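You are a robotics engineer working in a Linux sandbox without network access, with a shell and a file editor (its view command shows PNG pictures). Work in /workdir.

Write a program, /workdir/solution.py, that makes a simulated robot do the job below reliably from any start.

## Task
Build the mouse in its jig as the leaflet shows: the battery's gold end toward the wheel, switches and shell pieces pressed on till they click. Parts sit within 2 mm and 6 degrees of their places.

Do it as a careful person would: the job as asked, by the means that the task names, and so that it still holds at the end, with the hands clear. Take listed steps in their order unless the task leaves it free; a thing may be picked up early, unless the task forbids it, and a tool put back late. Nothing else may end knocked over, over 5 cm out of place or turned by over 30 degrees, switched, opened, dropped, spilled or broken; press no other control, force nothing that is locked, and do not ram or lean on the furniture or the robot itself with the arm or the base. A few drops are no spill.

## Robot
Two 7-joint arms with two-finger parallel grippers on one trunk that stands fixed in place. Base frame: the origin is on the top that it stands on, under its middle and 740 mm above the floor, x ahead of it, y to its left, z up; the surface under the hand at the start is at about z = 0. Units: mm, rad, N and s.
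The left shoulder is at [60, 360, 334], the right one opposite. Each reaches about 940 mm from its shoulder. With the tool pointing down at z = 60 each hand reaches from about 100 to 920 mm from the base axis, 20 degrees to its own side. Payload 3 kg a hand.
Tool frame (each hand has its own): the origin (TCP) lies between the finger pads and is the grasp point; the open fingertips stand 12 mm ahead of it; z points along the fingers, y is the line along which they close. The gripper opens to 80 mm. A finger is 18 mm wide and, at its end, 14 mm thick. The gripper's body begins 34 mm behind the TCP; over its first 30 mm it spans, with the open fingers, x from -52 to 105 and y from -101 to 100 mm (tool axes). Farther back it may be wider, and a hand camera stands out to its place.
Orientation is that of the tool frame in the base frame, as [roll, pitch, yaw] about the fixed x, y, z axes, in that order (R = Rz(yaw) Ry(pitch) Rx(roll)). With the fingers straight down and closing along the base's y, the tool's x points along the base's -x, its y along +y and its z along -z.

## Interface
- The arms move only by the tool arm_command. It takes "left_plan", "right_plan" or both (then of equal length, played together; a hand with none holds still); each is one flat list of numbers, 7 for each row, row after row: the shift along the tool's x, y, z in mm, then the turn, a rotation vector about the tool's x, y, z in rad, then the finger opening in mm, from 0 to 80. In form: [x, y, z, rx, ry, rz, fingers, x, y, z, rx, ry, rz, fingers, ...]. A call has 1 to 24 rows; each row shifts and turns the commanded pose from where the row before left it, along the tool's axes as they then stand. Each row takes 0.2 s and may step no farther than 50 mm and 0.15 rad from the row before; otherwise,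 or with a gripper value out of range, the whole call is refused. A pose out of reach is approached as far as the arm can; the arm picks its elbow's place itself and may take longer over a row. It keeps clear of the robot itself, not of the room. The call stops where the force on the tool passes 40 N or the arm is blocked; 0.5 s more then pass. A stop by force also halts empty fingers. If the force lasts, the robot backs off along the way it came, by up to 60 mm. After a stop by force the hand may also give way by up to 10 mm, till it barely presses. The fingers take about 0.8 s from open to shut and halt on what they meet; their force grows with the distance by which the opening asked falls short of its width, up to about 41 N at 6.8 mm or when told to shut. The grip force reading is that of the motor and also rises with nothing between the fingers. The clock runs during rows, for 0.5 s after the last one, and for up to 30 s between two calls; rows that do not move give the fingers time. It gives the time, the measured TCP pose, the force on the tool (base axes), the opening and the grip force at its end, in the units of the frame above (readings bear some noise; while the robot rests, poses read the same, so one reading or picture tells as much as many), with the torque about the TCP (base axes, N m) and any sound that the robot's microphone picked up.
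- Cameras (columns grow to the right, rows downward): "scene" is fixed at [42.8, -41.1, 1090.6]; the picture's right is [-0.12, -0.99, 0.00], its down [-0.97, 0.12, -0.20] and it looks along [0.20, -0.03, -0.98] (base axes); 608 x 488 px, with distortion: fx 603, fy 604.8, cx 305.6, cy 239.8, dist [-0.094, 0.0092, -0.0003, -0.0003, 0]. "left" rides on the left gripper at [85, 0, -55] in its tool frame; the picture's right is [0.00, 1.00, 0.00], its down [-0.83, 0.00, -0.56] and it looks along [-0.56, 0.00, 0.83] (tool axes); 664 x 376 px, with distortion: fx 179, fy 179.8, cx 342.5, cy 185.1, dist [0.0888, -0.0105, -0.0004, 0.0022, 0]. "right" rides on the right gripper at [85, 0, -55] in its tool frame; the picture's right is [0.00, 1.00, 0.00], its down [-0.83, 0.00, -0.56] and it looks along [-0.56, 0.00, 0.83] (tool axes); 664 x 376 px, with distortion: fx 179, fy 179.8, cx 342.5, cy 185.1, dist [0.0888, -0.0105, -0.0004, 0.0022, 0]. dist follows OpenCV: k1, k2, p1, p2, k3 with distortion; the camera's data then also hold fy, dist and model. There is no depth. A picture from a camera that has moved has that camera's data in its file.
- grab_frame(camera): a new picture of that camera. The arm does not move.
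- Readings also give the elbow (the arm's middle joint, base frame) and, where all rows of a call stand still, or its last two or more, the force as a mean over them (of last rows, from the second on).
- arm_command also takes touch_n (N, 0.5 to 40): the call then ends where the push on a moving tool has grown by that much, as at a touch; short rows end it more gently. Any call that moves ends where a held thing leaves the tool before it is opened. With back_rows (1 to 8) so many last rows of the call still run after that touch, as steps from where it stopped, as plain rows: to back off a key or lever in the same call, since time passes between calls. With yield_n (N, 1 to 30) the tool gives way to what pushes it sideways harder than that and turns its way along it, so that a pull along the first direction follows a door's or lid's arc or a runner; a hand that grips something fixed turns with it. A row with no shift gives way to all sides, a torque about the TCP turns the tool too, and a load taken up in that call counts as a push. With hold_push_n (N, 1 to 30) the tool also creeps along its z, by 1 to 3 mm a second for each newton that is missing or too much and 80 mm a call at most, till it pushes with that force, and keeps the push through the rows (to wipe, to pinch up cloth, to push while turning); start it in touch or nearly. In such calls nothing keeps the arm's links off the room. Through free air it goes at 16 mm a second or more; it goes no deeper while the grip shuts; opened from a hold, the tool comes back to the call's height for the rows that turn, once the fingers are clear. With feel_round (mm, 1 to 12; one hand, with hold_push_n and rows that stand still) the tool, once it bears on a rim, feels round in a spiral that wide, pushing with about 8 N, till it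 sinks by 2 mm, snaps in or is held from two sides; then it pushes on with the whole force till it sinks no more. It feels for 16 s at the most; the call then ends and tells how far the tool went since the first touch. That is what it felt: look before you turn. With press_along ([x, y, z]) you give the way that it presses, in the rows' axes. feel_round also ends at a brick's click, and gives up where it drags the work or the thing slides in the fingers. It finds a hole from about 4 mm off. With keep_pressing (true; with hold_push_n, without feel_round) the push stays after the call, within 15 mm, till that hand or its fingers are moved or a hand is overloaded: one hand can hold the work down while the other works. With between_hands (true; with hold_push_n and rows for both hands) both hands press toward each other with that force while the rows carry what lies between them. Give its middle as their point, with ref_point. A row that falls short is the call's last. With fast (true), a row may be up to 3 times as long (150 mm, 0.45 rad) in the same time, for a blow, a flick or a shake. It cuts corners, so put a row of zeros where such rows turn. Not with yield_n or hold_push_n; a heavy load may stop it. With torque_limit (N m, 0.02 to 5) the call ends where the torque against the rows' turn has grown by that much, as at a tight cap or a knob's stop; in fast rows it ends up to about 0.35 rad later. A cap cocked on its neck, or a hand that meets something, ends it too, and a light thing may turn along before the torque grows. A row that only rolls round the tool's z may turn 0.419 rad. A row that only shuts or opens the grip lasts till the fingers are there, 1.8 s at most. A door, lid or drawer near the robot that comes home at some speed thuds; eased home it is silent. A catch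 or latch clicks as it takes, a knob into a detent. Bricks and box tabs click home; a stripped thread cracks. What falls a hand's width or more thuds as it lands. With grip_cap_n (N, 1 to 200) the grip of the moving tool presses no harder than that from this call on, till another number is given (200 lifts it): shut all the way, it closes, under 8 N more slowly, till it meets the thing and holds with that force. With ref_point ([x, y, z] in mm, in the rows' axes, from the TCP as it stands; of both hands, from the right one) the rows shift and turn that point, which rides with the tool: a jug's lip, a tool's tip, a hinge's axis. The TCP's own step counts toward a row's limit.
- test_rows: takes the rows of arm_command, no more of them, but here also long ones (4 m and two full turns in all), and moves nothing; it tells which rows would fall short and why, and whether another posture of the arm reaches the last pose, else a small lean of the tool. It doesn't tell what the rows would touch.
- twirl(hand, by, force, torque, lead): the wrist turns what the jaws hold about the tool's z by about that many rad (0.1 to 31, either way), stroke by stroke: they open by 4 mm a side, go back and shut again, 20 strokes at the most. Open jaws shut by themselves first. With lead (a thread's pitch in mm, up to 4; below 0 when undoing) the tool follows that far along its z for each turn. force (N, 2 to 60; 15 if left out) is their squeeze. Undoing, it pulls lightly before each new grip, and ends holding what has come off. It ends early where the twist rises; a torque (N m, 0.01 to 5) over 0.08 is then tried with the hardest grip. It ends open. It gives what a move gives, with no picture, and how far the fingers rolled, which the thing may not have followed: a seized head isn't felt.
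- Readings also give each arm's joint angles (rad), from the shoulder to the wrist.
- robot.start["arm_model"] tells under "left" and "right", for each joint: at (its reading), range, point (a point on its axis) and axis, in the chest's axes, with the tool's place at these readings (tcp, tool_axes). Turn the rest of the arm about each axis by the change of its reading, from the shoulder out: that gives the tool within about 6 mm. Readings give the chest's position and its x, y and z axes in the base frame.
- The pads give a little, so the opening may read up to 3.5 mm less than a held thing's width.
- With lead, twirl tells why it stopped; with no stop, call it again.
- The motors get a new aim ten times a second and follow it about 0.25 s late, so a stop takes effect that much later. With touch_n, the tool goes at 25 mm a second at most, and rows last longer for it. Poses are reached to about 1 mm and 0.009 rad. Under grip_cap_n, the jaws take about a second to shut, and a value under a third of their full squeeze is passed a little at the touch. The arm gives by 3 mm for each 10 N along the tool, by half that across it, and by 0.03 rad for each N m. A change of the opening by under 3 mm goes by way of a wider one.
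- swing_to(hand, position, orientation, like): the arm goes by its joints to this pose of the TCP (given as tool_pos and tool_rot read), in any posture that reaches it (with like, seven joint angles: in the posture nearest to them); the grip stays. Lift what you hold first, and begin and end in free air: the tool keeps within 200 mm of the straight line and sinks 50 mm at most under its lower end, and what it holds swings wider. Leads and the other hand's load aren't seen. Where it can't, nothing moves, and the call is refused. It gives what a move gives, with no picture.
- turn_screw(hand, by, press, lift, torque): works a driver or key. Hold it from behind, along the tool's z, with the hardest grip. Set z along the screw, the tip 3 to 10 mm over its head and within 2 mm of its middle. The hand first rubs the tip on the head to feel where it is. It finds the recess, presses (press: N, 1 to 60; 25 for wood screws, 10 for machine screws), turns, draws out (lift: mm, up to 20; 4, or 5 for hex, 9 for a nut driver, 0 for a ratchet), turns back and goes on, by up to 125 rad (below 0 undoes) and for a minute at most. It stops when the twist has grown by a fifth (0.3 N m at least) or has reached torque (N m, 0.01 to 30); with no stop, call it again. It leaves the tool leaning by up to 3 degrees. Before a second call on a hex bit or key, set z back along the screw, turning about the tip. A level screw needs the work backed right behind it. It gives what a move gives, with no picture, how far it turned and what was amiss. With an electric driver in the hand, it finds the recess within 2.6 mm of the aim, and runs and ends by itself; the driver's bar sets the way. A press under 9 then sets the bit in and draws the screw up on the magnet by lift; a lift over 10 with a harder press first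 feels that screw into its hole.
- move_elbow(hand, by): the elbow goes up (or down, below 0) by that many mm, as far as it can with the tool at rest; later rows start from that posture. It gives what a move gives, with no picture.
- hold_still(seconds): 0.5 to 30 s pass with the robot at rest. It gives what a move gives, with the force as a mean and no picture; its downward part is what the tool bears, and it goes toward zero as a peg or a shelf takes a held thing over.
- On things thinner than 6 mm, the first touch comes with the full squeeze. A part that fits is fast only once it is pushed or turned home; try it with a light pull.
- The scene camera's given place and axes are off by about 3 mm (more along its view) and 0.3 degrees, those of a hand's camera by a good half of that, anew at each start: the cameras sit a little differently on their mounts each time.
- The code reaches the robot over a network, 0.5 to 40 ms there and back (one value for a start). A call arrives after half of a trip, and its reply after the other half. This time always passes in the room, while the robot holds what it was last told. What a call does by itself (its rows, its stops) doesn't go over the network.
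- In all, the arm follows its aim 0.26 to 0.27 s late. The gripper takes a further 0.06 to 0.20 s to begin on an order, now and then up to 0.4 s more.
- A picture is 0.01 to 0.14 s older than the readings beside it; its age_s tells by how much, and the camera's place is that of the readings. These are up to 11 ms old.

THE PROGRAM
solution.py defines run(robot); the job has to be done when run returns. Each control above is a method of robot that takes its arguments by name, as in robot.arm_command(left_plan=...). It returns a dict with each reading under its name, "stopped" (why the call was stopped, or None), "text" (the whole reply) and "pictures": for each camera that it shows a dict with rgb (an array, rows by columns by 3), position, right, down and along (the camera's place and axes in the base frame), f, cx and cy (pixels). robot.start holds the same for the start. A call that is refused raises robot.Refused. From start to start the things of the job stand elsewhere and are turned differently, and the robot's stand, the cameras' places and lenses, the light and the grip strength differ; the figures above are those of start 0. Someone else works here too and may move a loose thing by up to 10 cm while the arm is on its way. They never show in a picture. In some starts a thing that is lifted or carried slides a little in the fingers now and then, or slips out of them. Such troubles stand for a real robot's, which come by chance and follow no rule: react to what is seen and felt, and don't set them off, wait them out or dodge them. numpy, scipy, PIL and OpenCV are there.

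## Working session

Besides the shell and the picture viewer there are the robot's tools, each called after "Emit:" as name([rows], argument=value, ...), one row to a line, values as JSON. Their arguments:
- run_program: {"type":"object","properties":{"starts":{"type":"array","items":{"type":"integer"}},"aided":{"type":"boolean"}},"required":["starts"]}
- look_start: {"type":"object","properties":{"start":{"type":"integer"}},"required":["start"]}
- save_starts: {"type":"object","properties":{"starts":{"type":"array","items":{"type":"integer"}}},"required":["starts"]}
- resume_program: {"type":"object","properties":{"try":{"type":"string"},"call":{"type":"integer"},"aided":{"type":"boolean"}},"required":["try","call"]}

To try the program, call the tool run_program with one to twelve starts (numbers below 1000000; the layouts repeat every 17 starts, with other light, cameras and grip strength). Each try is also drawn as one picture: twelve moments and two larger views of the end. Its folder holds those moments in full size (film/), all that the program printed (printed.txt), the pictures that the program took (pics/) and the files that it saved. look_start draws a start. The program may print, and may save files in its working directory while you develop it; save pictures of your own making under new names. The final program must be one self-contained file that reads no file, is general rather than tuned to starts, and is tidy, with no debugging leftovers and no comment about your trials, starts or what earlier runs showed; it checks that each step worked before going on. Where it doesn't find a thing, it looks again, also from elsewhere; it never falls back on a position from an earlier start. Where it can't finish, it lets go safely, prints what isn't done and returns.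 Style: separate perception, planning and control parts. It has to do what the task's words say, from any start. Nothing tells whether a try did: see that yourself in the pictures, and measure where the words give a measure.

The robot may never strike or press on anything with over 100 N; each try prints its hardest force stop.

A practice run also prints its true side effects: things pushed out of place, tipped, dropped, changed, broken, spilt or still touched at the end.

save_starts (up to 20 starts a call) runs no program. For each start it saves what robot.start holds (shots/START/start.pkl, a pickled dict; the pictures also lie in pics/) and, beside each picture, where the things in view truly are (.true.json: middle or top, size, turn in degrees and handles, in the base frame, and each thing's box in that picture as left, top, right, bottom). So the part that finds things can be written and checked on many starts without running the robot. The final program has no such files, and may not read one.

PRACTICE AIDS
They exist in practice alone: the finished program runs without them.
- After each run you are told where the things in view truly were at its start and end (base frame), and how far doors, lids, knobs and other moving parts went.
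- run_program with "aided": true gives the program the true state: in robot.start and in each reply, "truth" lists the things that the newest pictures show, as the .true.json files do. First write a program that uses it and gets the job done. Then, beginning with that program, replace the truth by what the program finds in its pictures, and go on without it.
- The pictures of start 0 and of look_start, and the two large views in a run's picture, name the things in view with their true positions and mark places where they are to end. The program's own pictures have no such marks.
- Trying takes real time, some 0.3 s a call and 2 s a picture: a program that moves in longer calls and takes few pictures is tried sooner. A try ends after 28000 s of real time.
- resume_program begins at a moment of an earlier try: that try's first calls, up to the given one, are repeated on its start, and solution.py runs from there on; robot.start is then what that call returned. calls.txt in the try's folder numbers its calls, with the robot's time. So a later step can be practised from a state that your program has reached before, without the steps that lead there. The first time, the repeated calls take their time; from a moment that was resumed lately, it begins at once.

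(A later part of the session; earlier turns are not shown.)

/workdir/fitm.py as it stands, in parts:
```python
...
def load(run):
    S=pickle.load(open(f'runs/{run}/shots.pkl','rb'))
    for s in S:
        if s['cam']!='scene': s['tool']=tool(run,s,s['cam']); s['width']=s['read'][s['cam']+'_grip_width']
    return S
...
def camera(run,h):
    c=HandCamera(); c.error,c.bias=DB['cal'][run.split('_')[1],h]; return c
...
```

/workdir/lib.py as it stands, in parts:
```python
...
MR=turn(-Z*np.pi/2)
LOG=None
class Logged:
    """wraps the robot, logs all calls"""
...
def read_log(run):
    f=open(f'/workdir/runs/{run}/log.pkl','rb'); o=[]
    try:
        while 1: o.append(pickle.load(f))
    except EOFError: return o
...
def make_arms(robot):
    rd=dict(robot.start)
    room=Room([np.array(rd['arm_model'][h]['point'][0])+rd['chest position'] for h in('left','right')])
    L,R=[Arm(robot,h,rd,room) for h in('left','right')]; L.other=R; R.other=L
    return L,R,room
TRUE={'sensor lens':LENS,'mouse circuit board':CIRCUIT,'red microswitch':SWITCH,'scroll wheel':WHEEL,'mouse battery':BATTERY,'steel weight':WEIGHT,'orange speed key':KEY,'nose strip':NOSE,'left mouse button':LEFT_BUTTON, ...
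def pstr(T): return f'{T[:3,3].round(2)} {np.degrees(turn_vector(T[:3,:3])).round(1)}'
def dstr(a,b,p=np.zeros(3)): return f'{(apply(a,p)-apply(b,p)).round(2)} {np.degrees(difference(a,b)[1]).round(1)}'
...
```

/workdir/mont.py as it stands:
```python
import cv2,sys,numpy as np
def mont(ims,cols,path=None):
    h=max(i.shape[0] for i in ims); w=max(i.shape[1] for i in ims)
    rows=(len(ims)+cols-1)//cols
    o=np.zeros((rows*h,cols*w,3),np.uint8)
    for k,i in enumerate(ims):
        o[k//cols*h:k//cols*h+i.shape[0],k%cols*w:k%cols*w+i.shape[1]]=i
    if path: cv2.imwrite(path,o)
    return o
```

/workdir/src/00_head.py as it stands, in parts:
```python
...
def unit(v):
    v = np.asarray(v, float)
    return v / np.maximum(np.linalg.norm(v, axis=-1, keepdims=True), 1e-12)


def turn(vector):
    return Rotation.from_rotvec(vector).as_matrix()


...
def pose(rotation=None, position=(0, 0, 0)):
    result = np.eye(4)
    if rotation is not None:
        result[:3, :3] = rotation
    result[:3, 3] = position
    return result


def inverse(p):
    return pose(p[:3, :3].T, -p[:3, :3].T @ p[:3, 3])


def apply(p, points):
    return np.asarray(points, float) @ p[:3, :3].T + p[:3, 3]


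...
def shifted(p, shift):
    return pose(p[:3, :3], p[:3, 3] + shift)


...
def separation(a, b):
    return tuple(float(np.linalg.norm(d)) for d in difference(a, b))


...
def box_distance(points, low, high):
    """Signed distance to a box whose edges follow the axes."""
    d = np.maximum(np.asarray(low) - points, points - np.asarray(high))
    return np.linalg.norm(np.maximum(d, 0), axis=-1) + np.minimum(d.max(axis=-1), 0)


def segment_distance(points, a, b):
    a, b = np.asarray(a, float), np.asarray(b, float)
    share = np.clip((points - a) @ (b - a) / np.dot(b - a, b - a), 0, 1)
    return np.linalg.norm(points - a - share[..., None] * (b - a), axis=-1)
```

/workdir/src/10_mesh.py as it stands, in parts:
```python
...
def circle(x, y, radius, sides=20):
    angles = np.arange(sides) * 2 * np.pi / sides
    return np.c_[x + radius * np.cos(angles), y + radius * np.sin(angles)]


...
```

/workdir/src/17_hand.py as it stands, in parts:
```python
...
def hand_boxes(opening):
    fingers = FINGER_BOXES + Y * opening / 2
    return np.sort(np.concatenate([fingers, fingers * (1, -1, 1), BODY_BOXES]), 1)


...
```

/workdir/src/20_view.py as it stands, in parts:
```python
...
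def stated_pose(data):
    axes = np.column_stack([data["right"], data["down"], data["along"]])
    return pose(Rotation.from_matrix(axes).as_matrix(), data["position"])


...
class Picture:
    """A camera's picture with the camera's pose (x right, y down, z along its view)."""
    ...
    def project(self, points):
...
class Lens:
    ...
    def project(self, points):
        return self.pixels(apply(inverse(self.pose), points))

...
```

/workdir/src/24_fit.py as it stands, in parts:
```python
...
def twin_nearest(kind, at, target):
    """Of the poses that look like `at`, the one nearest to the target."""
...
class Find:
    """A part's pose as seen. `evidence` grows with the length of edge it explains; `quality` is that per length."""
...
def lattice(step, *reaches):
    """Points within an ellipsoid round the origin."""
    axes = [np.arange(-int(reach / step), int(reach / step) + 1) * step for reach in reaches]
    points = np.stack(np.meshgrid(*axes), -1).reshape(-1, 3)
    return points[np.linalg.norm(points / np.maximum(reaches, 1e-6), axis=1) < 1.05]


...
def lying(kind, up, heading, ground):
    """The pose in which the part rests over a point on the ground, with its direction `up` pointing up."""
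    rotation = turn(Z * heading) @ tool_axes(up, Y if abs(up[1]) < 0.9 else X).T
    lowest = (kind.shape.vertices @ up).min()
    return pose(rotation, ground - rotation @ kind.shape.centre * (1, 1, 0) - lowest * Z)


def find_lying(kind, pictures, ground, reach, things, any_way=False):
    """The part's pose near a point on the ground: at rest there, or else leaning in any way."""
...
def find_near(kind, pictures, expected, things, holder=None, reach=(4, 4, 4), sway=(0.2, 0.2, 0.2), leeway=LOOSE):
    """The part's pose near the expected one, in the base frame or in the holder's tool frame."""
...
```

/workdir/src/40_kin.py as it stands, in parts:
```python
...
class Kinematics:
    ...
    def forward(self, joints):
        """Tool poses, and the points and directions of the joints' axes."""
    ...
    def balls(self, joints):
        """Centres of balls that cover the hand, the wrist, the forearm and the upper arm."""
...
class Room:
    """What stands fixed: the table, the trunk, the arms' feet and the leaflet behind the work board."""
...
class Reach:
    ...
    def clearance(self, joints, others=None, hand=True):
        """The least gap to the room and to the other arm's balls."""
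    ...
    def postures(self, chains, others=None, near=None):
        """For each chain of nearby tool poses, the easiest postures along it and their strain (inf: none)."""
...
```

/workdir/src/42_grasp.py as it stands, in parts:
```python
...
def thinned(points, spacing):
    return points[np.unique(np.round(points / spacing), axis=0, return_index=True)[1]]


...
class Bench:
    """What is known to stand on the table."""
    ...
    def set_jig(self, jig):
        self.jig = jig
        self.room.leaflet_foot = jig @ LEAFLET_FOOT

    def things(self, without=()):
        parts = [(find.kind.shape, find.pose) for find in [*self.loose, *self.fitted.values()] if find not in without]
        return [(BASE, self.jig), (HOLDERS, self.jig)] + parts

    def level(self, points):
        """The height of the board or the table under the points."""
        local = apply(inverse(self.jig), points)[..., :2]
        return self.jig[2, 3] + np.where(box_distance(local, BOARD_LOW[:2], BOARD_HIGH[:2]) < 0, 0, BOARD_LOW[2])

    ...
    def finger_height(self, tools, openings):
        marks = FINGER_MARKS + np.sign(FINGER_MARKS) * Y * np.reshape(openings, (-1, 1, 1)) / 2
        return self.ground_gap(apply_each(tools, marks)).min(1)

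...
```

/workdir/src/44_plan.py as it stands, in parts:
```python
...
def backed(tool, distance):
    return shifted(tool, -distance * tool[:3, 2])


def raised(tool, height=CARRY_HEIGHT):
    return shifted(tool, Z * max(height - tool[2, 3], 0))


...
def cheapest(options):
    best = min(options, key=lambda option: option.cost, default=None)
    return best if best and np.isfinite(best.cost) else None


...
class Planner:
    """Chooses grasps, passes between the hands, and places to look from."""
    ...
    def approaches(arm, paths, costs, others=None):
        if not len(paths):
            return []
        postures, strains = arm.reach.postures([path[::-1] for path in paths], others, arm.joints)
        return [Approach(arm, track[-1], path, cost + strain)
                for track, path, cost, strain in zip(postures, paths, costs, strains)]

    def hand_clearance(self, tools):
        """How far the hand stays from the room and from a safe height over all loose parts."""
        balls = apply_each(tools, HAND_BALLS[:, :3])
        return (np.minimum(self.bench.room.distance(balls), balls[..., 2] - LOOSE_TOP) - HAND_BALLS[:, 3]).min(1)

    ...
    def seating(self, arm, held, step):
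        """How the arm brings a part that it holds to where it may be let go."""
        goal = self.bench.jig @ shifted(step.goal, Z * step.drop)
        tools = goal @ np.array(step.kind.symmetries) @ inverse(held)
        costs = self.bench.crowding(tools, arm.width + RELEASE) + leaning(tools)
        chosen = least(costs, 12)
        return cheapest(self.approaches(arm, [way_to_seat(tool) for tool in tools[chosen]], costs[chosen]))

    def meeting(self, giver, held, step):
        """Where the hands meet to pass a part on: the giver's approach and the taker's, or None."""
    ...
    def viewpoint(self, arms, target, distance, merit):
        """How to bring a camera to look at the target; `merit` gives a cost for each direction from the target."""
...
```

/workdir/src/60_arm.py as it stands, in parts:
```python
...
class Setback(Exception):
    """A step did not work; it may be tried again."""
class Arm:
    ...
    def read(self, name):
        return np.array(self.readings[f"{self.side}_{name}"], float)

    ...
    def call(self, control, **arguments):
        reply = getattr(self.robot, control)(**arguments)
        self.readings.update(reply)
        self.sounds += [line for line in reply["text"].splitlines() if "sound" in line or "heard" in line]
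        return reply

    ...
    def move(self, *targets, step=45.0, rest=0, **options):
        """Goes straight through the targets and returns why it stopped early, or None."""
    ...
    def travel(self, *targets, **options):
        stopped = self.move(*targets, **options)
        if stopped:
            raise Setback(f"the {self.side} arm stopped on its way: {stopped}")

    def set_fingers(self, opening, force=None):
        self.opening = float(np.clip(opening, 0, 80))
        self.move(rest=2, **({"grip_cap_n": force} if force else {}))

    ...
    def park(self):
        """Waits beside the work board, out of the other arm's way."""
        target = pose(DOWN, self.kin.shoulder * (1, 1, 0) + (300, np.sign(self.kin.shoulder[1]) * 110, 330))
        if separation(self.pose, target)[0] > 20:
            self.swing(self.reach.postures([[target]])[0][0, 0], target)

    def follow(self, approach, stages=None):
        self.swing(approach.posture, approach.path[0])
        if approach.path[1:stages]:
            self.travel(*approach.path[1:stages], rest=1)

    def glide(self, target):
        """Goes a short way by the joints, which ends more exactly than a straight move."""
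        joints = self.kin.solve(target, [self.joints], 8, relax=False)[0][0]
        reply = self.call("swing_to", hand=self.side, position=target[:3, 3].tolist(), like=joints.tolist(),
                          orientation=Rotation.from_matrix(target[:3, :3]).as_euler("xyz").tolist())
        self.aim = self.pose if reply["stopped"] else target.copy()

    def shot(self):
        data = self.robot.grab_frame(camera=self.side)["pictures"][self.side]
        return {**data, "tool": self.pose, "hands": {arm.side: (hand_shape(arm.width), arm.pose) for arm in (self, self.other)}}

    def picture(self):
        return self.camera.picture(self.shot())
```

```bash
cd /workdir && cat > src/62_builder.py <<'E'
def other_side(*seen_from):
    """A cost for view directions that prefers a clear angle to those seen from already."""
    return lambda directions: sum(2 * np.square(np.abs(directions @ unit(d)) - 0.55) for d in seen_from)


class Builder:
    def __init__(self, robot):
        readings = dict(robot.start)
        chest = np.array(readings["chest position"])
        room = Room([readings["arm_model"][side]["point"][0] + chest for side in ("left", "right")])
        self.arms = left, right = [Arm(robot, side, readings, room) for side in ("left", "right")]
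        left.other, right.other = right, left
        self.bench = Bench(room)
        self.planner = Planner(self.bench, self.arms)

    def clear_view(self):
        for arm in self.arms:
            high = raised(pose(DOWN, arm.pose[:3, 3]), 340)
            arm.move(high, shifted(high, X * min(450 - high[0, 3], 0)))
        for arm in sorted(self.arms, key=lambda arm: -arm.pose[1, 3] * np.sign(arm.kin.shoulder[1])):
            arm.park()

    def calibrate(self, arm):
        shots, side = [], np.sign(arm.kin.shoulder[1])
        for heading, lean in ((1.2, 0), (0, -0.45), (0, 0.3), (-1.5, -0.45), (-1.5, 0.2), (-3, 0)):
            rotation = turn(Z * side * heading) @ turn(Y * lean) @ DOWN
            tool = pose(rotation, self.bench.jig[:3, 3] + 7 * Z - rotation @ (45, 0, 72))
            approach = cheapest(self.planner.approaches(arm, [[raised(tool, 90)]], [0], arm.other.balls))
            if approach:
                arm.follow(approach)
                shots.append(arm.shot())
        jig, sightings = arm.camera.calibrate(shots, self.bench.jig)
        self.bench.set_jig(jig)
        return sightings

    def look(self, arms, target, merit, distance=105):
        approach = self.planner.viewpoint(arms, target, distance, merit)
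        if approach is None:
            raise Setback("no camera can be brought there")
        approach.arm.follow(approach)
        return approach.arm.picture()

    def nearer_arm(self, point):
        return min(self.arms, key=lambda arm: abs(np.linalg.norm((point - arm.kin.shoulder)[:2]) - 450))

    def locate(self, kind, point):
        arm = self.nearer_arm(point)
        arm.other.park()
        above = self.look([arm], point, lambda directions: 4 * (1 - directions[:, 2]))
        aslant = self.look([arm], point, other_side(above.pose[:3, 3] - point))
        ground = np.r_[point[:2], self.bench.level(point)]
        if kind is WHEEL:
            return find_near(kind, [above, aslant], self.bench.jig @ WHEEL_STAND, self.bench.things(self.bench.loose))
        return find_lying(kind, [above, aslant], ground, 8, self.bench.things(self.bench.loose))

    def pick(self, find, step):
        approach = self.planner.pick(find, step)
        arm, tool = approach.arm, approach.path[-1]
        arm.other.park()
        arm.opening = approach.opening
        arm.follow(approach, 2)
        tool = shifted(tool, Z * max(0.3 - self.bench.finger_height(tool[None], approach.opening)[0], 0))
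        arm.travel(backed(tool, 15), rest=2)
        arm.glide(backed(tool, 12))
        arm.glide(tool)
        print('  at pick', dstr(arm.pose, tool), 'open', approach.opening, arm.width, arm.force)
        arm.set_fingers(0, GRIP)
        print('  width', arm.width, 'expected', approach.width, arm.force, arm.read('gripper_force'))
        arm.held = Find(find.kind, inverse(arm.pose) @ find.pose)
        self.bench.loose.remove(find)
        arm.travel(shifted(tool, 20 * Z), raised(tool), step=20)
        arm.held = self.find_held(arm, [arm.picture()])
        return arm

    def find_held(self, arm, pictures):
        leeway = (2, 0.5, 2, 0.05, 0.15, 0.05) if len(pictures) > 1 else (0.5, 0.5, 0.5, 0.03, 0.05, 0.03)
        find = find_near(arm.held.kind, pictures, arm.held.pose, self.bench.things(), arm.side, (4, 2, 4), (0.1, 0.4, 0.1), leeway)
        print('  held', len(pictures), dstr(find.pose, arm.held.pose, find.kind.shape.centre), round(find.evidence), round(find.quality, 2), arm.width)
        return find

    def pass_on(self, giver, step):
        give, take = self.planner.meeting(giver, giver.held.pose, step)
        taker = take.arm
        taker.park()
        giver.follow(give)
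        taker.opening = take.opening
        taker.follow(take, 2)
        giver.held = self.find_held(giver, [giver.picture(), taker.picture()])
        tool = giver.pose @ giver.held.pose @ take.grasp
        taker.travel(backed(tool, 15), rest=1)
        taker.glide(backed(tool, 12))
        taker.glide(tool)
        print('  at take', dstr(taker.pose, tool), taker.force)
        taker.set_fingers(0, GRIP)
        print('  width', taker.width, 'expected', take.width, taker.force)
        taker.held, giver.held = Find(step.kind, inverse(taker.pose) @ giver.pose @ giver.held.pose), None
        giver.set_fingers(giver.width + RELEASE + 1)
        giver.travel(backed(giver.aim, 20), backed(giver.aim, 100), step=20)
        taker.held = self.find_held(taker, [taker.picture(), giver.picture()])
        giver.park()
        return taker

    def watch(self, arm, target):
        """Brings the other hand's camera to where it sees the target well."""
        held = arm.held
        points = np.r_[apply(arm.pose @ held.pose, thinned(held.kind.shape.skin, held.kind.shape.radius / 3)), target + lattice(1, 2, 2, 1)]
        points = apply(inverse(arm.pose), points)
        own = unit((arm.pose @ CAMERA_MOUNT)[:3, 3] - target)

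        def merit(directions):
            rays = points[:, None, None] + (directions @ arm.pose[:3, :3])[:, None] * np.geomspace(2, 100, 14)[:, None]
            hidden = np.any([box_distance(rays, *box) < 0 for box in hand_boxes(arm.width)], axis=(0, 3))
            return 3 * hidden.mean(0) + np.square(directions @ own) + 0.5 * directions[:, 2]

        return self.look([arm.other], target, merit, 110)

    def seat(self, arm, step):
        approach = self.planner.seating(arm, arm.held.pose, step)
        goal = twin_nearest(step.kind, self.bench.jig @ step.goal, approach.path[-1] @ arm.held.pose)
        arm.other.park()
        arm.follow(approach, 2)
        arm.travel(shifted(goal, Z * (step.lead + 6)) @ inverse(arm.held.pose), rest=1)
        seen = self.watch(arm, apply(self.bench.jig @ step.goal, step.foot) + Z * (step.lead + 8))
        arm.held = self.find_held(arm, [arm.picture(), seen])
        return twin_nearest(step.kind, goal, arm.pose @ arm.held.pose)


GRIP = 25
E
cat > drv.py <<'E'
"""dev driver"""
from lib import *
import lib, traceback
def dump(b):
    K=lambda f:f and (KINDS.index(f.kind),f.pose)
    pickle.dump(dict(jig=b.bench.jig,loose=[K(f) for f in b.bench.loose],fitted={STEPS.index(s):K(f) for s,f in b.bench.fitted.items()},arms=[(a.camera.error,a.camera.bias,a.aim,a.opening,K(a.held)) for a in b.arms]),open(f'state_{lib.LOG.n}.pkl','wb'))
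def restore(b,run,call):
    s=pickle.load(open(f'/workdir/runs/{run}/state_{call}.pkl','rb')); F=lambda k:k and Find(KINDS[k[0]],k[1])
    b.bench.set_jig(s['jig']); b.bench.loose=[F(k) for k in s['loose']]; b.bench.fitted={STEPS[i]:F(k) for i,k in s['fitted'].items()}
    for a,v in zip(b.arms,s['arms']): a.camera.error,a.camera.bias,a.aim,a.opening=v[:4]; a.held=F(v[4])
def from_truth(b,truth):
    w=np.array([t for t in truth if 'wheel' in t['name']][0]['centre'])-(5,85,14)
    b.bench.set_jig(pose(MR,w))
    for t in truth:
        if t['name'] in TRUE:
            k=TRUE[t['name']]; c=np.array(t['centre']); up=min(k.rests+k.shape.rests,key=lambda u:abs(u[2]-np.cos(np.radians(t.get('tilt',0))))) if k is not BATTERY else Z
            b.bench.loose.append(Find(k,lying(k,up,0,np.r_[c[:2],b.bench.level(c)]) if k is not WHEEL else b.bench.jig@WHEEL_STAND))
def true_of(b,kind):
    return [(apply(inverse(b.bench.jig),t['centre']).round(1),t['yaw'],t.get('tilt')) for t in lib.LOG.last.get('truth') or [] if TRUE.get(t['name']) is kind]
E
cat > solution.py <<'E'
import sys; sys.path.insert(0,'/workdir')
from drv import *
def run(robot):
    robot=Logged(robot); b=Builder(robot); b.clear_view()
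    from_truth(b,robot.grab_frame(camera='scene')['truth'])
    for a in b.arms: print(b.calibrate(a),pstr(b.bench.jig)); a.park()
    for step in STEPS[:8]:
        dump(b); print(robot.n,step.kind.name)
        old=[f for f in b.bench.loose if f.kind is step.kind][0]; b.bench.loose.remove(old)
        f=b.locate(step.kind,old.centre); b.bench.loose.append(f); print('  found',f.centre-old.centre,round(f.quality,2))
        arm=b.pick(f,step); goal=b.seat(arm,step)
        T=lambda h:shifted(goal,Z*h)@inverse(arm.held.pose)
        def st(tag): print('  ',tag,dstr(inverse(b.bench.jig)@arm.pose,inverse(b.bench.jig)@T(0)),arm.force,robot.last.get('stopped'),arm.sounds); arm.sounds.clear()
        dump(b)
        for h in (step.lead+3,step.lead+1,step.lead+1,*np.arange(step.lead-1,step.drop,-2.5),step.drop): arm.glide(T(h)); st(round(h,1))
        if step.clicks:
            arm.move(T(-8),step=2,touch_n=15); st('press'); print(robot.last['text'][:300])
            arm.glide(T(0))
        arm.set_fingers(arm.width+RELEASE); arm.travel(T(20),step=10); arm.held=None
        P=[arm.other.picture(),arm.picture()]
        f=find_near(step.kind,P,goal,b.bench.things()); print('  placed',dstr(inverse(b.bench.jig)@f.pose,inverse(b.bench.jig)@goal,step.kind.shape.centre),round(f.quality,2),true_of(b,step.kind))
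        b.bench.fitted[step]=f
        arm.other.travel(backed(arm.other.aim,50)); arm.travel(raised(arm.aim))
E
python - <<'E'
import json
for s in (1,2,3,7,10,11,14):
    T=json.load(open(f'/workdir/shots/{s}/pics/000_scene.true.json'))
    T=T if isinstance(T,list) else T['things']
    print(s,[(t['name'].split()[-1][:4],*map(int,t['centre']),t.get('tilt')) for t in T if t['name'].split()[-1] not in('leaflet','base') and 'work' not in t['name']])
E
```

```text
1 [('lens', 159, 179, 8, 0), ('boar', 483, 130, 21, 0), ('weig', 169, -140, 7, 0), ('whee', 305, 100, 26, 18), ('batt', 408, 41, 19, 11), ('micr', 404, 141, 17, 0), ('stri', 165, -200, 4, 87), ('key', 383, 4, 16, 86), ('butt', 372, -188, 20, 108), ('butt', 461, -109, 20, 108), ('cove', 424, 243, 28, 6)]
2 [('lens', 458, 75, 20, 0), ('boar', 193, -93, 21, 0), ('weig', 280, -142, 19, 0), ('weig', 437, -295, 19, 0), ('whee', 305, 0, 26, 18), ('batt', 192, 88, 19, 11), ('micr', 422, 93, 17, 0), ('micr', 433, -20, 17, 0), ('stri', 259, 40, 16, 87), ('key', 262, -272, 16, 86), ('butt', 392, -170, 20, 110), ('butt', 426, -223, 20, 108), ('cove', 371, 230, 28, 6)]
3 [('lens', 462, 46, 20, 0), ('boar', 320, -258, 21, 0), ('weig', 339, -372, 19, 0), ('weig', 417, -91, 19, 0), ('whee', 305, 0, 26, 18), ('batt', 455, -37, 19, 11), ('micr', 449, -216, 17, 0), ('micr', 460, 95, 17, 0), ('stri', 385, -79, 16, 87), ('key', 236, -343, 16, 86), ('butt', 159, 59, 8, 108), ('butt', 148, -225, 8, 108), ('cove', 438, 145, 28, 6)]
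7 [('lens', 399, -112, 20, 0), ('boar', 147, 111, 9, 0), ('weig', 404, -276, 19, 0), ('weig', 438, -191, 19, 0), ('batt', 145, -188, 7, 0), ('stri', 388, -172, 16, 87), ('butt', 464, 53, 20, 108), ('butt', 431, -73, 20, 108), ('cove', 229, 163, 29, 4)]
10 [('lens', 305, 186, 20, 0), ('boar', 363, 220, 21, 0), ('weig', 255, -208, 19, 0), ('weig', 125, 1, 7, 0), ('whee', 255, 50, 26, 18), ('batt', 404, -127, 19, 11), ('micr', 146, 183, 17, 0), ('micr', 398, 87, 17, 0), ('stri', 305, -324, 16, 87), ('key', 346, -62, 16, 86), ('butt', 264, 263, 20, 108), ('butt', 359, -200, 20, 108), ('cove', 410, -25, 28, 6)]
11 [('lens', 122, -46, 8, 0), ('boar', 242, 272, 21, 0), ('weig', 416, 18, 19, 0), ('weig', 101, -2, 7, 0), ('whee', 255, 50, 26, 18), ('batt', 162, 192, 19, 11), ('stri', 366, 21, 16, 87), ('key', 406, -91, 16, 86), ('butt', 346, -201, 20, 108), ('butt', 335, -87, 20, 108), ('cove', 333, 235, 28, 6)]
14 [('lens', 253, -324, 20, 0), ('boar', 375, 161, 21, 0), ('weig', 108, -13, 7, 0), ('weig', 307, -19, 19, 0), ('whee', 255, 0, 26, 18), ('batt', 393, -183, 19, 11), ('micr', 214, -277, 17, 0), ('micr', 215, 219, 17, 0), ('stri', 175, -211, 16, 87), ('key', 343, -118, 16, 86), ('butt', 347, -66, 20, 108), ('butt', 384, 84, 20, 108), ('cove', 161, 90, 27, 6)]
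```

Emit:
run_program(starts=[10], aided=true)

```text
start 10: the program crashed; ended at 12 s after 9 calls; force stops 0; side effects: none; picture: runs/009_start10/film.png
truly, at the start (base frame, mm): sensor lens middle [305.0, 186.0, 20.0], turned -19.0 degrees; mouse circuit board middle [363.0, 220.0, 21.0], turned -105.0 degrees; steel weight middle [255.0, -208.0, 19.0], turned -88.0 degrees; steel weight middle [125.0, 1.0, 7.0], turned -61.0 degrees; scroll wheel middle [255.0, 50.0, 26.0], turned -90.0 degrees; mouse battery middle [404.0, -127.0, 19.0], turned 101.0 degrees; red microswitch middle [146.0, 183.0, 17.0], turned -112.0 degrees; red microswitch middle [398.0, 87.0, 17.0], turned -4.0 degrees; nose strip middle [305.0, -324.0, 16.0], turned -23.0 degrees; orange speed key middle [346.0, -62.0, 16.0], turned -131.0 degrees; left mouse button middle [264.0, 263.0, 20.0], turned -131.0 degrees; right mouse button middle [359.0, -200.0, 20.0], turned 59.0 degrees; teal palm cover middle [410.0, -25.0, 28.0], turned -146.0 degrees; mouse leaflet middle [577.0, -55.0, 133.0], turned -89.0 degrees; brown work board middle [300.0, -35.0, 15.0], turned -90.0 degrees; grey mouse base middle [250.0, -35.0, 19.0], turned -90.0 degrees
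truly, at the end (base frame, mm): sensor lens middle [305.0, 186.0, 20.0], turned -19.0 degrees; mouse circuit board middle [363.0, 220.0, 21.0], turned -105.0 degrees; steel weight middle [255.0, -208.0, 19.0], turned -88.0 degrees; steel weight middle [125.0, 1.0, 7.0], turned -61.0 degrees; scroll wheel middle [255.0, 50.0, 26.0], turned -90.0 degrees; mouse battery middle [404.0, -127.0, 19.0], turned 101.0 degrees; red microswitch middle [146.0, 183.0, 17.0], turned -112.0 degrees; red microswitch middle [398.0, 87.0, 17.0], turned -4.0 degrees; nose strip middle [305.0, -324.0, 16.0], turned -23.0 degrees; orange speed key middle [346.0, -62.0, 16.0], turned -131.0 degrees; left mouse button middle [264.0, 263.0, 20.0], turned -131.0 degrees; right mouse button middle [359.0, -200.0, 20.0], turned 59.0 degrees; teal palm cover middle [410.0, -25.0, 28.0], turned -146.0 degrees; grey mouse base middle [250.0, -35.0, 19.0], turned -90.0 degrees; brown work board middle [300.0, -35.0, 15.0], turned -90.0 degrees; mouse leaflet middle [577.0, -55.0, 133.0], turned -89.0 degrees
Traceback (most recent call last):
  File "solution.py", line 6, in run
    for a in b.arms: print(b.calibrate(a),pstr(b.bench.jig)); a.park()
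                           ~~~~~~~~~~~^^^
  File "/workdir/src/62_builder.py", line 30, in calibrate
    arm.follow(approach)
    ~~~~~~~~~~^^^^^^^^^^
  File "/workdir/src/60_arm.py", line 110, in follow
    self.swing(approach.posture, approach.path[0])
    ~~~~~~~~~~^^^^^^^^^^^^^^^^^^^^^^^^^^^^^^^^^^^^
  File "/workdir/src/60_arm.py", line 98, in swing
    raise Setback(f"the {self.side} arm may not swing: {refusal}") from None
lib.Setback: the left arm may not swing: it found no way there; nothing moved
```

```bash
cd /workdir && cut -c1-330 runs/009_start10/calls.txt; cat > t9.py <<'E'
from lib import *
st=pickle.load(open('runs/009_start10/start.pkl','rb'))
class R: start=st
L,R_,room=make_arms(R); print(L.kin.low,L.kin.high)
for n,kw,r,t in read_log('009_start10'):
    if n=='swing_to': print(kw['hand'],np.array(kw['like']),np.array(r[kw['hand']+'_joint angles']),r['time'],round(t,1))
    if 'left_joint angles' in r: q=np.array(r['left_joint angles'])
for heading, lean in ((1.2, 0), (0, -0.45), (0, 0.3), (-1.5, -0.45), (-1.5, 0.2), (-3, 0)):
    rotation = turn(Z * heading) @ turn(Y * lean) @ DOWN
    tool = raised(pose(rotation, np.array([250,-35,12]) + 7 * Z - rotation @ (45, 0, 72)),90)
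    j,c=L.reach.postures([[tool]],None,q); print(tool[:3,3],j[0,0],c,L.reach.clearance(j[0]))
E
python t9.py; grep -h -i -B1 "no way" runs/00[5-8]*/printed.txt | head -20
```

```text
1 1.6 s arm_command
2 2.9 s arm_command
3 4.2 s swing_to
4 6.2 s swing_to
5 6.2 s grab_frame
6 9.2 s swing_to
7 11.7 s swing_to
8 11.7 s grab_frame
[-2.86 -1.73 -2.86  0.1  -2.86 -0.58 -3.65] [2.86 1.73 2.86 3.04 2.86 3.12 2.08]
left [-0.37 -0.74  0.02  2.74  0.02  1.14 -0.37] [-0.37 -0.74  0.02  2.74  0.01  1.14 -0.36] 4.2 0.6
right [-0.37 -0.74  0.02  2.74  0.02  1.14 -0.37] [-0.37 -0.74  0.02  2.74  0.01  1.14 -0.36] 6.2 0.9
left [-0.4  -0.18  0.79  2.6  -0.63  0.97 -2.05] [-0.43 -0.19  0.81  2.6  -0.62  0.96 -2.05] 9.2 1.4
left [-0.4   0.6   1.26  2.6  -1.1   0.65 -3.28] [-0.41  0.6   1.27  2.6  -1.1   0.65 -3.29] 11.7 1.2
[266.31   6.94  91.  ] [-0.4   0.6   1.26  2.6  -1.1   0.65 -3.28] [0.24] [36.]
[259.2  -35.   103.41] [ 2.37  0.39 -1.15  2.67 -0.42  0.19  1.68] [0.53] [43.96]
[314.27 -35.    90.  ] [ 0.95  0.3  -0.01  2.36  0.39  0.7   0.62] [0.19] [34.33]
[250.65 -44.18 103.41] [ 1.24  0.2   0.03  2.53  1.86  0.1  -2.07] [0.21] [43.96]
[254.13 -93.26  90.  ] [ 1.18  0.35 -0.    2.28 -0.1   0.71 -0.24] [0.16] [34.7]
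[205.45 -41.35  91.  ] [ 1.2   0.16  0.02  2.64 -0.01  0.34 -1.77] [0.2] [36.]
sensor lens 3
the left arm may not swing: it found no way there; nothing moved
--
the right arm stopped on its way: out of reach
the right arm may not swing: it found no way there; nothing moved
--
the right arm stopped on its way: out of reach
the right arm may not swing: it found no way there; nothing moved
```

```bash
cd /workdir && cp solution.py dev_a.py && cat > solution.py <<'E'
import sys; sys.path.insert(0,'/workdir')
from drv import *
def run(robot):
    robot=Logged(robot); b=Builder(robot); b.clear_view()
    from_truth(b,robot.grab_frame(camera='scene')['truth']); rng=np.random.default_rng(int(b.bench.jig[0,3])); rec=[]
    def sw(a,q,depth=0):
        g=a.kin.forward(q)[0][0]; q0=a.joints; t=a.readings['time']
        try:
            a.call('swing_to',hand=a.side,position=g[:3,3].tolist(),like=q.tolist(),orientation=Rotation.from_matrix(g[:3,:3]).as_euler('xyz').tolist()); a.aim=g
            rec.append(('ok',a.side,depth,q0,q,a.joints,a.readings['time']-t,robot.last['text'],robot.last['stopped'])); return True
        except robot.Refused as e:
            rec.append(('no',a.side,depth,q0,q,str(e)))
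            return depth<3 and sw(a,(q0+q)/2,depth+1) and sw(a,q,depth+1)
    for a in b.arms:
        for i in range(45):
            p=rng.uniform((100,-150,15),(b.bench.jig[0,3]+200,330,16))*(1,np.sign(a.kin.shoulder[1]),1)
            T=pose(turn(np.r_[rng.normal(0,.3,2),0])@turn(Z*rng.uniform(0,7))@DOWN,p+Z*75)
            if b.planner.hand_clearance(T[None])[0]<12: continue
            ap=cheapest(b.planner.approaches(a,[[shifted(T,Z*90),T]],[0],a.other.balls))
            if not ap: continue
            way=a.reach.way(a.joints,ap.posture,a.other.balls)
            if way is None: rec.append(('noway',a.side,0,a.joints,ap.posture)); continue
            if all(sw(a,q) for q in way):
                q0=a.joints; r=a.move(T,rest=1); rec.append(('move',a.side,r,q0,a.joints,separation(a.pose,T)))
                if i%2: r=a.move(ap.path[0],rest=1); rec.append(('move',a.side,r,q0,a.joints,separation(a.pose,ap.path[0])))
            pickle.dump(rec,open('rec.pkl','wb'))
        try: a.park()
        except Setback as e: print(e); break
E
```

```text
(no output)
```

Emit:
run_program(starts=[10,2], aided=true)

```text
start 10: the program ran to its end; ended at 318 s after 152 calls; force stops 0; side effects: pressed on wallx- with the arm or base; picture: runs/010_start10/film.png
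truly, at the start (base frame, mm): sensor lens middle [305.0, 186.0, 20.0], turned -19.0 degrees; mouse circuit board middle [363.0, 220.0, 21.0], turned -105.0 degrees; steel weight middle [255.0, -208.0, 19.0], turned -88.0 degrees; steel weight middle [125.0, 1.0, 7.0], turned -61.0 degrees; scroll wheel middle [255.0, 50.0, 26.0], turned -90.0 degrees; mouse battery middle [404.0, -127.0, 19.0], turned 101.0 degrees; red microswitch middle [146.0, 183.0, 17.0], turned -112.0 degrees; red microswitch middle [398.0, 87.0, 17.0], turned -4.0 degrees; nose strip middle [305.0, -324.0, 16.0], turned -23.0 degrees; orange speed key middle [346.0, -62.0, 16.0], turned -131.0 degrees; left mouse button middle [264.0, 263.0, 20.0], turned -131.0 degrees; right mouse button middle [359.0, -200.0, 20.0], turned 59.0 degrees; teal palm cover middle [410.0, -25.0, 28.0], turned -146.0 degrees; mouse leaflet middle [577.0, -55.0, 133.0], turned -89.0 degrees; brown work board middle [300.0, -35.0, 15.0], turned -90.0 degrees; grey mouse base middle [250.0, -35.0, 19.0], turned -90.0 degrees
truly, at the end (base frame, mm): sensor lens middle [305.0, 186.0, 20.0], turned -19.0 degrees; mouse circuit board middle [363.0, 220.0, 21.0], turned -105.0 degrees; steel weight middle [255.0, -208.0, 19.0], turned -88.0 degrees; steel weight middle [125.0, 1.0, 7.0], turned -61.0 degrees; scroll wheel middle [255.0, 50.0, 26.0], turned -90.0 degrees; mouse battery middle [404.0, -127.0, 19.0], turned 101.0 degrees; red microswitch middle [146.0, 183.0, 17.0], turned -112.0 degrees; red microswitch middle [398.0, 87.0, 17.0], turned -4.0 degrees; nose strip middle [305.0, -324.0, 16.0], turned -23.0 degrees; orange speed key middle [346.0, -62.0, 16.0], turned -131.0 degrees; left mouse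 button middle [264.0, 263.0, 20.0], turned -131.0 degrees; right mouse button middle [359.0, -200.0, 20.0], turned 59.0 degrees; teal palm cover middle [410.0, -25.0, 28.0], turned -146.0 degrees

start 2: the program ran to its end; ended at 364 s after 175 calls; force stops 0; side effects: none; picture: runs/010_start2/film.png
truly, at the start (base frame, mm): sensor lens middle [458.0, 75.0, 20.0], turned -145.0 degrees; mouse circuit board middle [193.0, -93.0, 21.0], turned -92.0 degrees; steel weight middle [280.0, -142.0, 19.0], turned -35.0 degrees; steel weight middle [437.0, -295.0, 19.0], turned -124.0 degrees; scroll wheel middle [305.0, 0.0, 26.0], turned -90.0 degrees; mouse battery middle [192.0, 88.0, 19.0], turned 48.0 degrees; red microswitch middle [422.0, 93.0, 17.0], turned 66.0 degrees; red microswitch middle [433.0, -20.0, 17.0], turned -64.0 degrees; nose strip middle [259.0, 40.0, 16.0], turned -107.0 degrees; orange speed key middle [262.0, -272.0, 16.0], turned -77.0 degrees; left mouse button middle [392.0, -170.0, 20.0], turned -156.0 degrees; right mouse button middle [426.0, -223.0, 20.0], turned -26.0 degrees; teal palm cover middle [371.0, 230.0, 28.0], turned 111.0 degrees; mouse leaflet middle [625.0, -85.0, 133.0], turned -90.0 degrees; brown work board middle [350.0, -85.0, 15.0], turned -90.0 degrees; grey mouse base middle [300.0, -85.0, 19.0], turned -90.0 degrees
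truly, at the end (base frame, mm): sensor lens middle [458.0, 75.0, 20.0], turned -145.0 degrees; mouse circuit board middle [193.0, -93.0, 21.0], turned -92.0 degrees; steel weight middle [280.0, -142.0, 19.0], turned -35.0 degrees; steel weight middle [437.0, -295.0, 19.0], turned -124.0 degrees; scroll wheel middle [305.0, 0.0, 26.0], turned -90.0 degrees; mouse battery middle [192.0, 88.0, 19.0], turned 48.0 degrees; red microswitch middle [422.0, 93.0, 17.0], turned 66.0 degrees; red microswitch middle [433.0, -20.0, 17.0], turned -64.0 degrees; nose strip middle [259.0, 40.0, 16.0], turned -107.0 degrees; orange speed key middle [262.0, -272.0, 16.0], turned -77.0 degrees; left mouse button middle [392.0, -170.0, 20.0], turned -156.0 degrees; right mouse button middle [426.0, -223.0, 20.0], turned -26.0 degrees; teal palm cover middle [371.0, 230.0, 28.0], turned 111.0 degrees
```

```bash
cd /workdir && cat > t9.py <<'E'
from lib import *
import collections
for run in('010_start10','010_start2'):
    st=pickle.load(open(f'runs/{run}/start.pkl','rb'))
    class R: start=st
    L,R_,room=make_arms(R); rec=pickle.load(open(f'runs/{run}/rec.pkl','rb')); print(collections.Counter((r[0],r[2]) for r in rec))
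    for r in rec:
        a=L if r[1]=='left' else R_
        if r[0] in('no','noway') or (r[0]=='ok' and (r[8] or abs(r[5]-r[4]).max()>.15)):
            q=r[3]+np.linspace(0,1,25)[:,None]*(r[4]-r[3]); T=a.kin.forward(q)[0]; t=T[:,:3,3]
            print(r[:3],r[3].round(1),r[4].round(1),'clr',a.reach.clearance(q).min().round(),'dev',segment_distance(t,t[0],t[-1]).max().round(),'tilt',np.degrees(np.arccos(-T[:,2,2])).max().round(),r[5].round(1) if r[0]=='ok' else '')
        if r[0]=='move' and (r[2] or abs(r[3]-r[4]).max()>.45): print(r[:3],r[3].round(1),r[4].round(1),np.round(r[5],2))
E
python t9.py
```

```text
Counter({('move', None): 80, ('ok', 0): 63, ('move', 'out of reach'): 2})
('move', 'left', 'out of reach') [ 1.3 -1.2 -1.1  3.  -1.1  1.6 -2.4] [ 1.3 -1.2 -1.2  3.  -1.1  1.6 -2.4] [85.75  0.  ]
('move', 'left', None) [ 1.8 -0.5 -1.3  2.8 -0.8  0.5 -2.8] [ 2.6 -0.3 -2.2  2.8 -0.8  0.1 -2.8] [1.06 0.  ]
('move', 'left', None) [ 2.7  0.4 -1.7  2.7 -0.5  0.4  1.5] [ 2.1  0.6 -1.1  2.6 -0.5  0.1  1.6] [1.39 0.  ]
('ok', 'left', 0) [0.9 0.2 0.1 2.6 0.8 0.4 0.4] [ 0.6 -0.   0.1  2.7 -0.1  0.2  0.5] clr 28.0 dev 11.0 tilt 18.0 [ 0.8 -0.  -0.1  2.7 -0.1  0.2  0.5]
('ok', 'left', 0) [ 0.8 -0.  -0.1  2.7 -0.1  0.2  0.5] [ 0.1 -0.   1.1  2.3 -0.3  0.6 -1.7] clr 109.0 dev 24.0 tilt 18.0 [ 1.  -0.   0.2  2.3 -0.3  0.6 -1.7]
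('move', 'left', None) [-0.6  0.6  1.7  2.7 -0.7  0.7 -3.3] [-0.1  0.5  1.2  2.6 -0.9  0.4 -3.3] [0.52 0.  ]
('move', 'left', None) [ 1.1 -0.3  0.1  2.9  1.   0.4  1. ] [1.2 0.1 0.1 2.7 1.5 0.3 0.5] [1.19 0.01]
('move', 'left', None) [-1.7  0.3  2.2  2.8  2.2 -0.6  1.6] [-2.  -0.2  2.4  2.7  2.6 -0.1  1.2] [1.18 0.  ]
('ok', 'left', 0) [-1.1 -0.2  1.8  2.7  1.8 -0.   1.5] [ 1.6  0.1 -0.1  2.5 -0.4  0.7  1.6] clr 64.0 dev 114.0 tilt 27.0 [ 1.4  0.1  0.   2.4 -0.4  0.7  1.6]
('move', 'right', None) [ 1.7 -0.6 -0.5  3.   2.5 -0.5  1.2] [ 1.2 -0.2 -0.   3.   2.6  0.   1. ] [1.55 0.  ]
('move', 'right', None) [-0.2 -0.6  0.7  3.   0.7  0.8  0.2] [-0.3 -0.1  0.8  3.   0.6  0.4  0.2] [0.87 0.  ]
('move', 'right', None) [ 0.9 -0.2 -0.   2.8  0.4  0.4  1.4] [ 1.   0.1 -0.   2.8  0.9  0.2  1. ] [0.56 0.  ]
('move', 'right', None) [-0.3 -0.7  1.2  2.8  0.6  0.8  1.5] [-0.7 -0.4  1.7  2.8  0.6  0.4  1.6] [0.61 0.  ]
('ok', 'right', 0) [-0.7 -0.4  1.7  2.8  0.6  0.4  1.6] [ 1.1 -1.  -1.1  3.  -0.9  1.4  0.3] clr 35.0 dev 131.0 tilt 22.0 [ 0.9 -1.  -0.8  3.  -0.7  1.3  0.4]
('ok', 'right', 0) [ 0.1 -0.2 -0.   2.7  0.4  0.8  1. ] [ 1.3 -0.   0.   2.5  0.1  0.7  0.5] clr 76.0 dev 65.0 tilt 19.0 [ 1.1 -0.   0.2  2.5  0.1  0.7  0.5]
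('move', 'right', 'out of reach') [ 1.3 -0.6 -0.5  3.   2.8 -0.2  1.9] [ 1.3 -0.6 -0.5  3.   2.8 -0.2  1.9] [83.92  0.  ]
Counter({('move', None): 87, ('ok', 0): 65, ('no', 0): 2, ('ok', 1): 2, ('no', 1): 2, ('ok', 2): 2, ('no', 2): 2, ('ok', 3): 2, ('no', 3): 2})
('move', 'left', None) [-0.6 -0.5  1.1  2.7 -2.3 -0.6 -0.2] [-1.5 -0.1  1.9  2.8 -2.1 -0.1 -0.6] [2.29 0.  ]
('ok', 'left', 0) [ 0.1  0.2  0.1  2.6 -0.4  0.5  1.3] [ 1.  -0.   0.   2.5  0.   0.8  0.9] clr 3.0 dev 38.0 tilt 13.0 [ 0.8 -0.   0.2  2.5  0.   0.8  0.9]
('move', 'left', None) [-0.5  0.   0.7  2.5  2.8 -0.5 -0.7] [ 0.2  0.2  0.2  2.6  2.  -0.2  0.3] [2.04 0.01]
('no', 'left', 0) [ 0.8 -0.2  0.1  2.8 -0.   0.6  0.7] [ 1.6 -1.5 -1.5  3.  -1.   1.3 -3.5] clr 52.0 dev 124.0 tilt 29.0 
('no', 'left', 1) [ 1.2 -0.9 -0.7  2.9 -0.5  0.9 -1.4] [ 1.6 -1.5 -1.5  3.  -1.   1.3 -3.5] clr 52.0 dev 20.0 tilt 29.0 
('no', 'left', 2) [ 1.4 -1.1 -1.1  3.  -0.7  1.1 -2.5] [ 1.6 -1.5 -1.5  3.  -1.   1.3 -3.5] clr 52.0 dev 5.0 tilt 29.0 
('no', 'left', 3) [ 1.5 -1.3 -1.3  3.  -0.9  1.1 -3. ] [ 1.6 -1.5 -1.5  3.  -1.   1.3 -3.5] clr 52.0 dev 1.0 tilt 29.0 
('move', 'left', None) [ 1.2  0.2 -0.1  2.3  1.1  0.2  1. ] [1.  0.5 0.1 2.2 1.6 0.1 0.4] [2.26 0.  ]
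('ok', 'left', 0) [ 0.9 -0.1 -0.1  2.6 -0.3  0.9  1.7] [ 0.1 -0.   0.2  2.5 -2.2  0.1 -0.8] clr 65.0 dev 64.0 tilt 42.0 [ 0.3 -0.  -0.1  2.5 -2.2  0.1 -0.8]
('move', 'left', None) [ 0.3 -0.  -0.1  2.5 -2.2  0.1 -0.8] [ 0.3  0.2 -0.   2.5 -2.6  0.3 -0.3] [5.57 0.  ]
('move', 'left', None) [-0.6  0.2  1.2  2.6 -0.4  0.2 -3.3] [ 0.1  0.4  0.4  2.5 -1.1  0.  -2.8] [2.85 0.  ]
('move', 'left', None) [ 1.2 -0.2  0.1  2.8  0.9  0.5  1.1] [1.3 0.1 0.1 2.7 1.4 0.3 0.6] [3.79 0.  ]
('move', 'left', None) [ 1.  -0.3  0.   2.9  0.5  0.5 -2.6] [ 1.2  0.  -0.   2.8  1.1  0.2 -3.1] [3.92 0.  ]
('move', 'left', None) [-0.9  0.7  1.7  2.7 -0.5  0.7 -3. ] [-0.5  0.6  1.2  2.7 -0.6  0.4 -3. ] [2.37 0.  ]
('move', 'right', None) [ 1.2  0.3 -0.   2.1  1.9 -0.1 -1.3] [ 1.6  0.6 -0.4  2.1  2.4  0.1 -1.7] [2.02 0.  ]
('ok', 'right', 0) [ 0.7 -0.2 -0.1  2.7  0.5  0.6  1. ] [ 0.7  0.   0.3  2.6  0.8  0.3 -3. ] clr 108.0 dev 12.0 tilt 23.0 [ 1.   0.   0.1  2.6  0.8  0.3 -3. ]
('move', 'right', None) [ 1.   0.   0.1  2.6  0.8  0.3 -3. ] [ 0.9  0.3  0.2  2.5  1.4  0.1 -3.5] [1.73 0.  ]
('move', 'right', None) [ 0.6 -0.4  0.1  3.   1.   0.5 -1.2] [ 0.8  0.   0.   2.8  1.5  0.4 -1.8] [2.29 0.  ]
('ok', 'right', 0) [ 0.9  0.1  0.1  2.7  0.9  0.2 -3.3] [ 1.2 -0.  -0.   2.6  0.8  0.7 -2. ] clr 24.0 dev 14.0 tilt 31.0 [ 1.  -0.   0.2  2.6  0.9  0.7 -2. ]
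('ok', 'right', 0) [ 0.7  0.2  0.   2.6  0.4  0.3 -2.8] [ 0.4  0.  -0.   2.4  0.3  0.8 -0.1] clr 16.0 dev 10.0 tilt 13.0 [ 0.5  0.  -0.2  2.4  0.3  0.8 -0.1]
('move', 'right', None) [ 2.4  0.5 -2.1  2.9  0.5  0.5  1.3] [ 1.5  0.2 -1.2  2.9  0.2  0.1  1.6] [4.28 0.  ]
('no', 'right', 0) [-0.7  1.1  1.4  2.4 -1.   1.5 -3.4] [-0.1 -0.   1.6  2.1 -0.3  1.  -2.2] clr 13.0 dev 75.0 tilt 32.0 
('no', 'right', 1) [-0.4  0.6  1.5  2.3 -0.7  1.3 -2.8] [-0.1 -0.   1.6  2.1 -0.3  1.  -2.2] clr 26.0 dev 23.0 tilt 18.0 
('no', 'right', 2) [-0.3  0.3  1.5  2.2 -0.5  1.1 -2.5] [-0.1 -0.   1.6  2.1 -0.3  1.  -2.2] clr 26.0 dev 6.0 tilt 17.0 
('no', 'right', 3) [-0.2  0.2  1.6  2.1 -0.4  1.1 -2.3] [-0.1 -0.   1.6  2.1 -0.3  1.  -2.2] clr 26.0 dev 2.0 tilt 17.0 
```

```bash
cd /workdir && cat > t9.py <<'E'
from lib import *
for run in('010_start10','010_start2'):
    st=pickle.load(open(f'runs/{run}/start.pkl','rb'))
    class R: start=st
    L,R_,room=make_arms(R); o=[]
    for n,kw,r,t in read_log(run):
        for a in (L,R_):
            if a.side+'_joint angles' in r: B=a.kin.balls(np.array(r[a.side+'_joint angles']))[0]; i=(B[:,0]-a.kin.radii).argmin(); o.append((round(B[i,0]-a.kin.radii[i]),round(B[i,2])))
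    print(sorted(set(o))[:6])
print(L.kin.points, L.kin.axes)
o=[]
for s in (0,2,5,10,13,15):
    st=pickle.load(open(f'shots/{s}/start.pkl','rb')); d=st['pictures']['scene']; p=Picture(d,stated_pose(d)); im=d['rgb'][...,::-1].copy()
    for x in(-200,-300,-400):
        u=p.project(np.array([(x,y,-740.) for y in range(-1000,1001,50)]))
        for q in u: cv2.circle(im,tuple(np.int32(q)),1,(0,255,255),-1)
        cv2.putText(im,str(x),tuple(np.int32(u[25])),0,.4,(0,255,255))
    o.append(im[250:])
mont(o,3,'v/a.png')
E
python t9.py
```

```text
[(-192, 481), (-191, 480), (-181, 532), (-181, 533), (-180, 533), (-176, 542)]
[(-191, 526), (-181, 532), (-181, 533), (-180, 533), (-139, 571), (-123, 578)]
[[ 60.  360.1 334. ]
 [ 60.  360.1 334. ]
 [ 86.5 356.2 648.9]
 [166.6 337.8 641.9]
 [520.6 255.8 492.7]
 [520.6 255.8 492.7]
 [606.3 235.8 385.7]] [[ 0.    0.   -1.  ]
 [ 0.14  0.99  0.  ]
 [-0.08  0.01 -1.  ]
 [ 0.22  0.97 -0.01]
 [-0.8   0.19  0.57]
 [ 0.23  0.97  0.  ]
 [-0.    0.    1.  ]]
```

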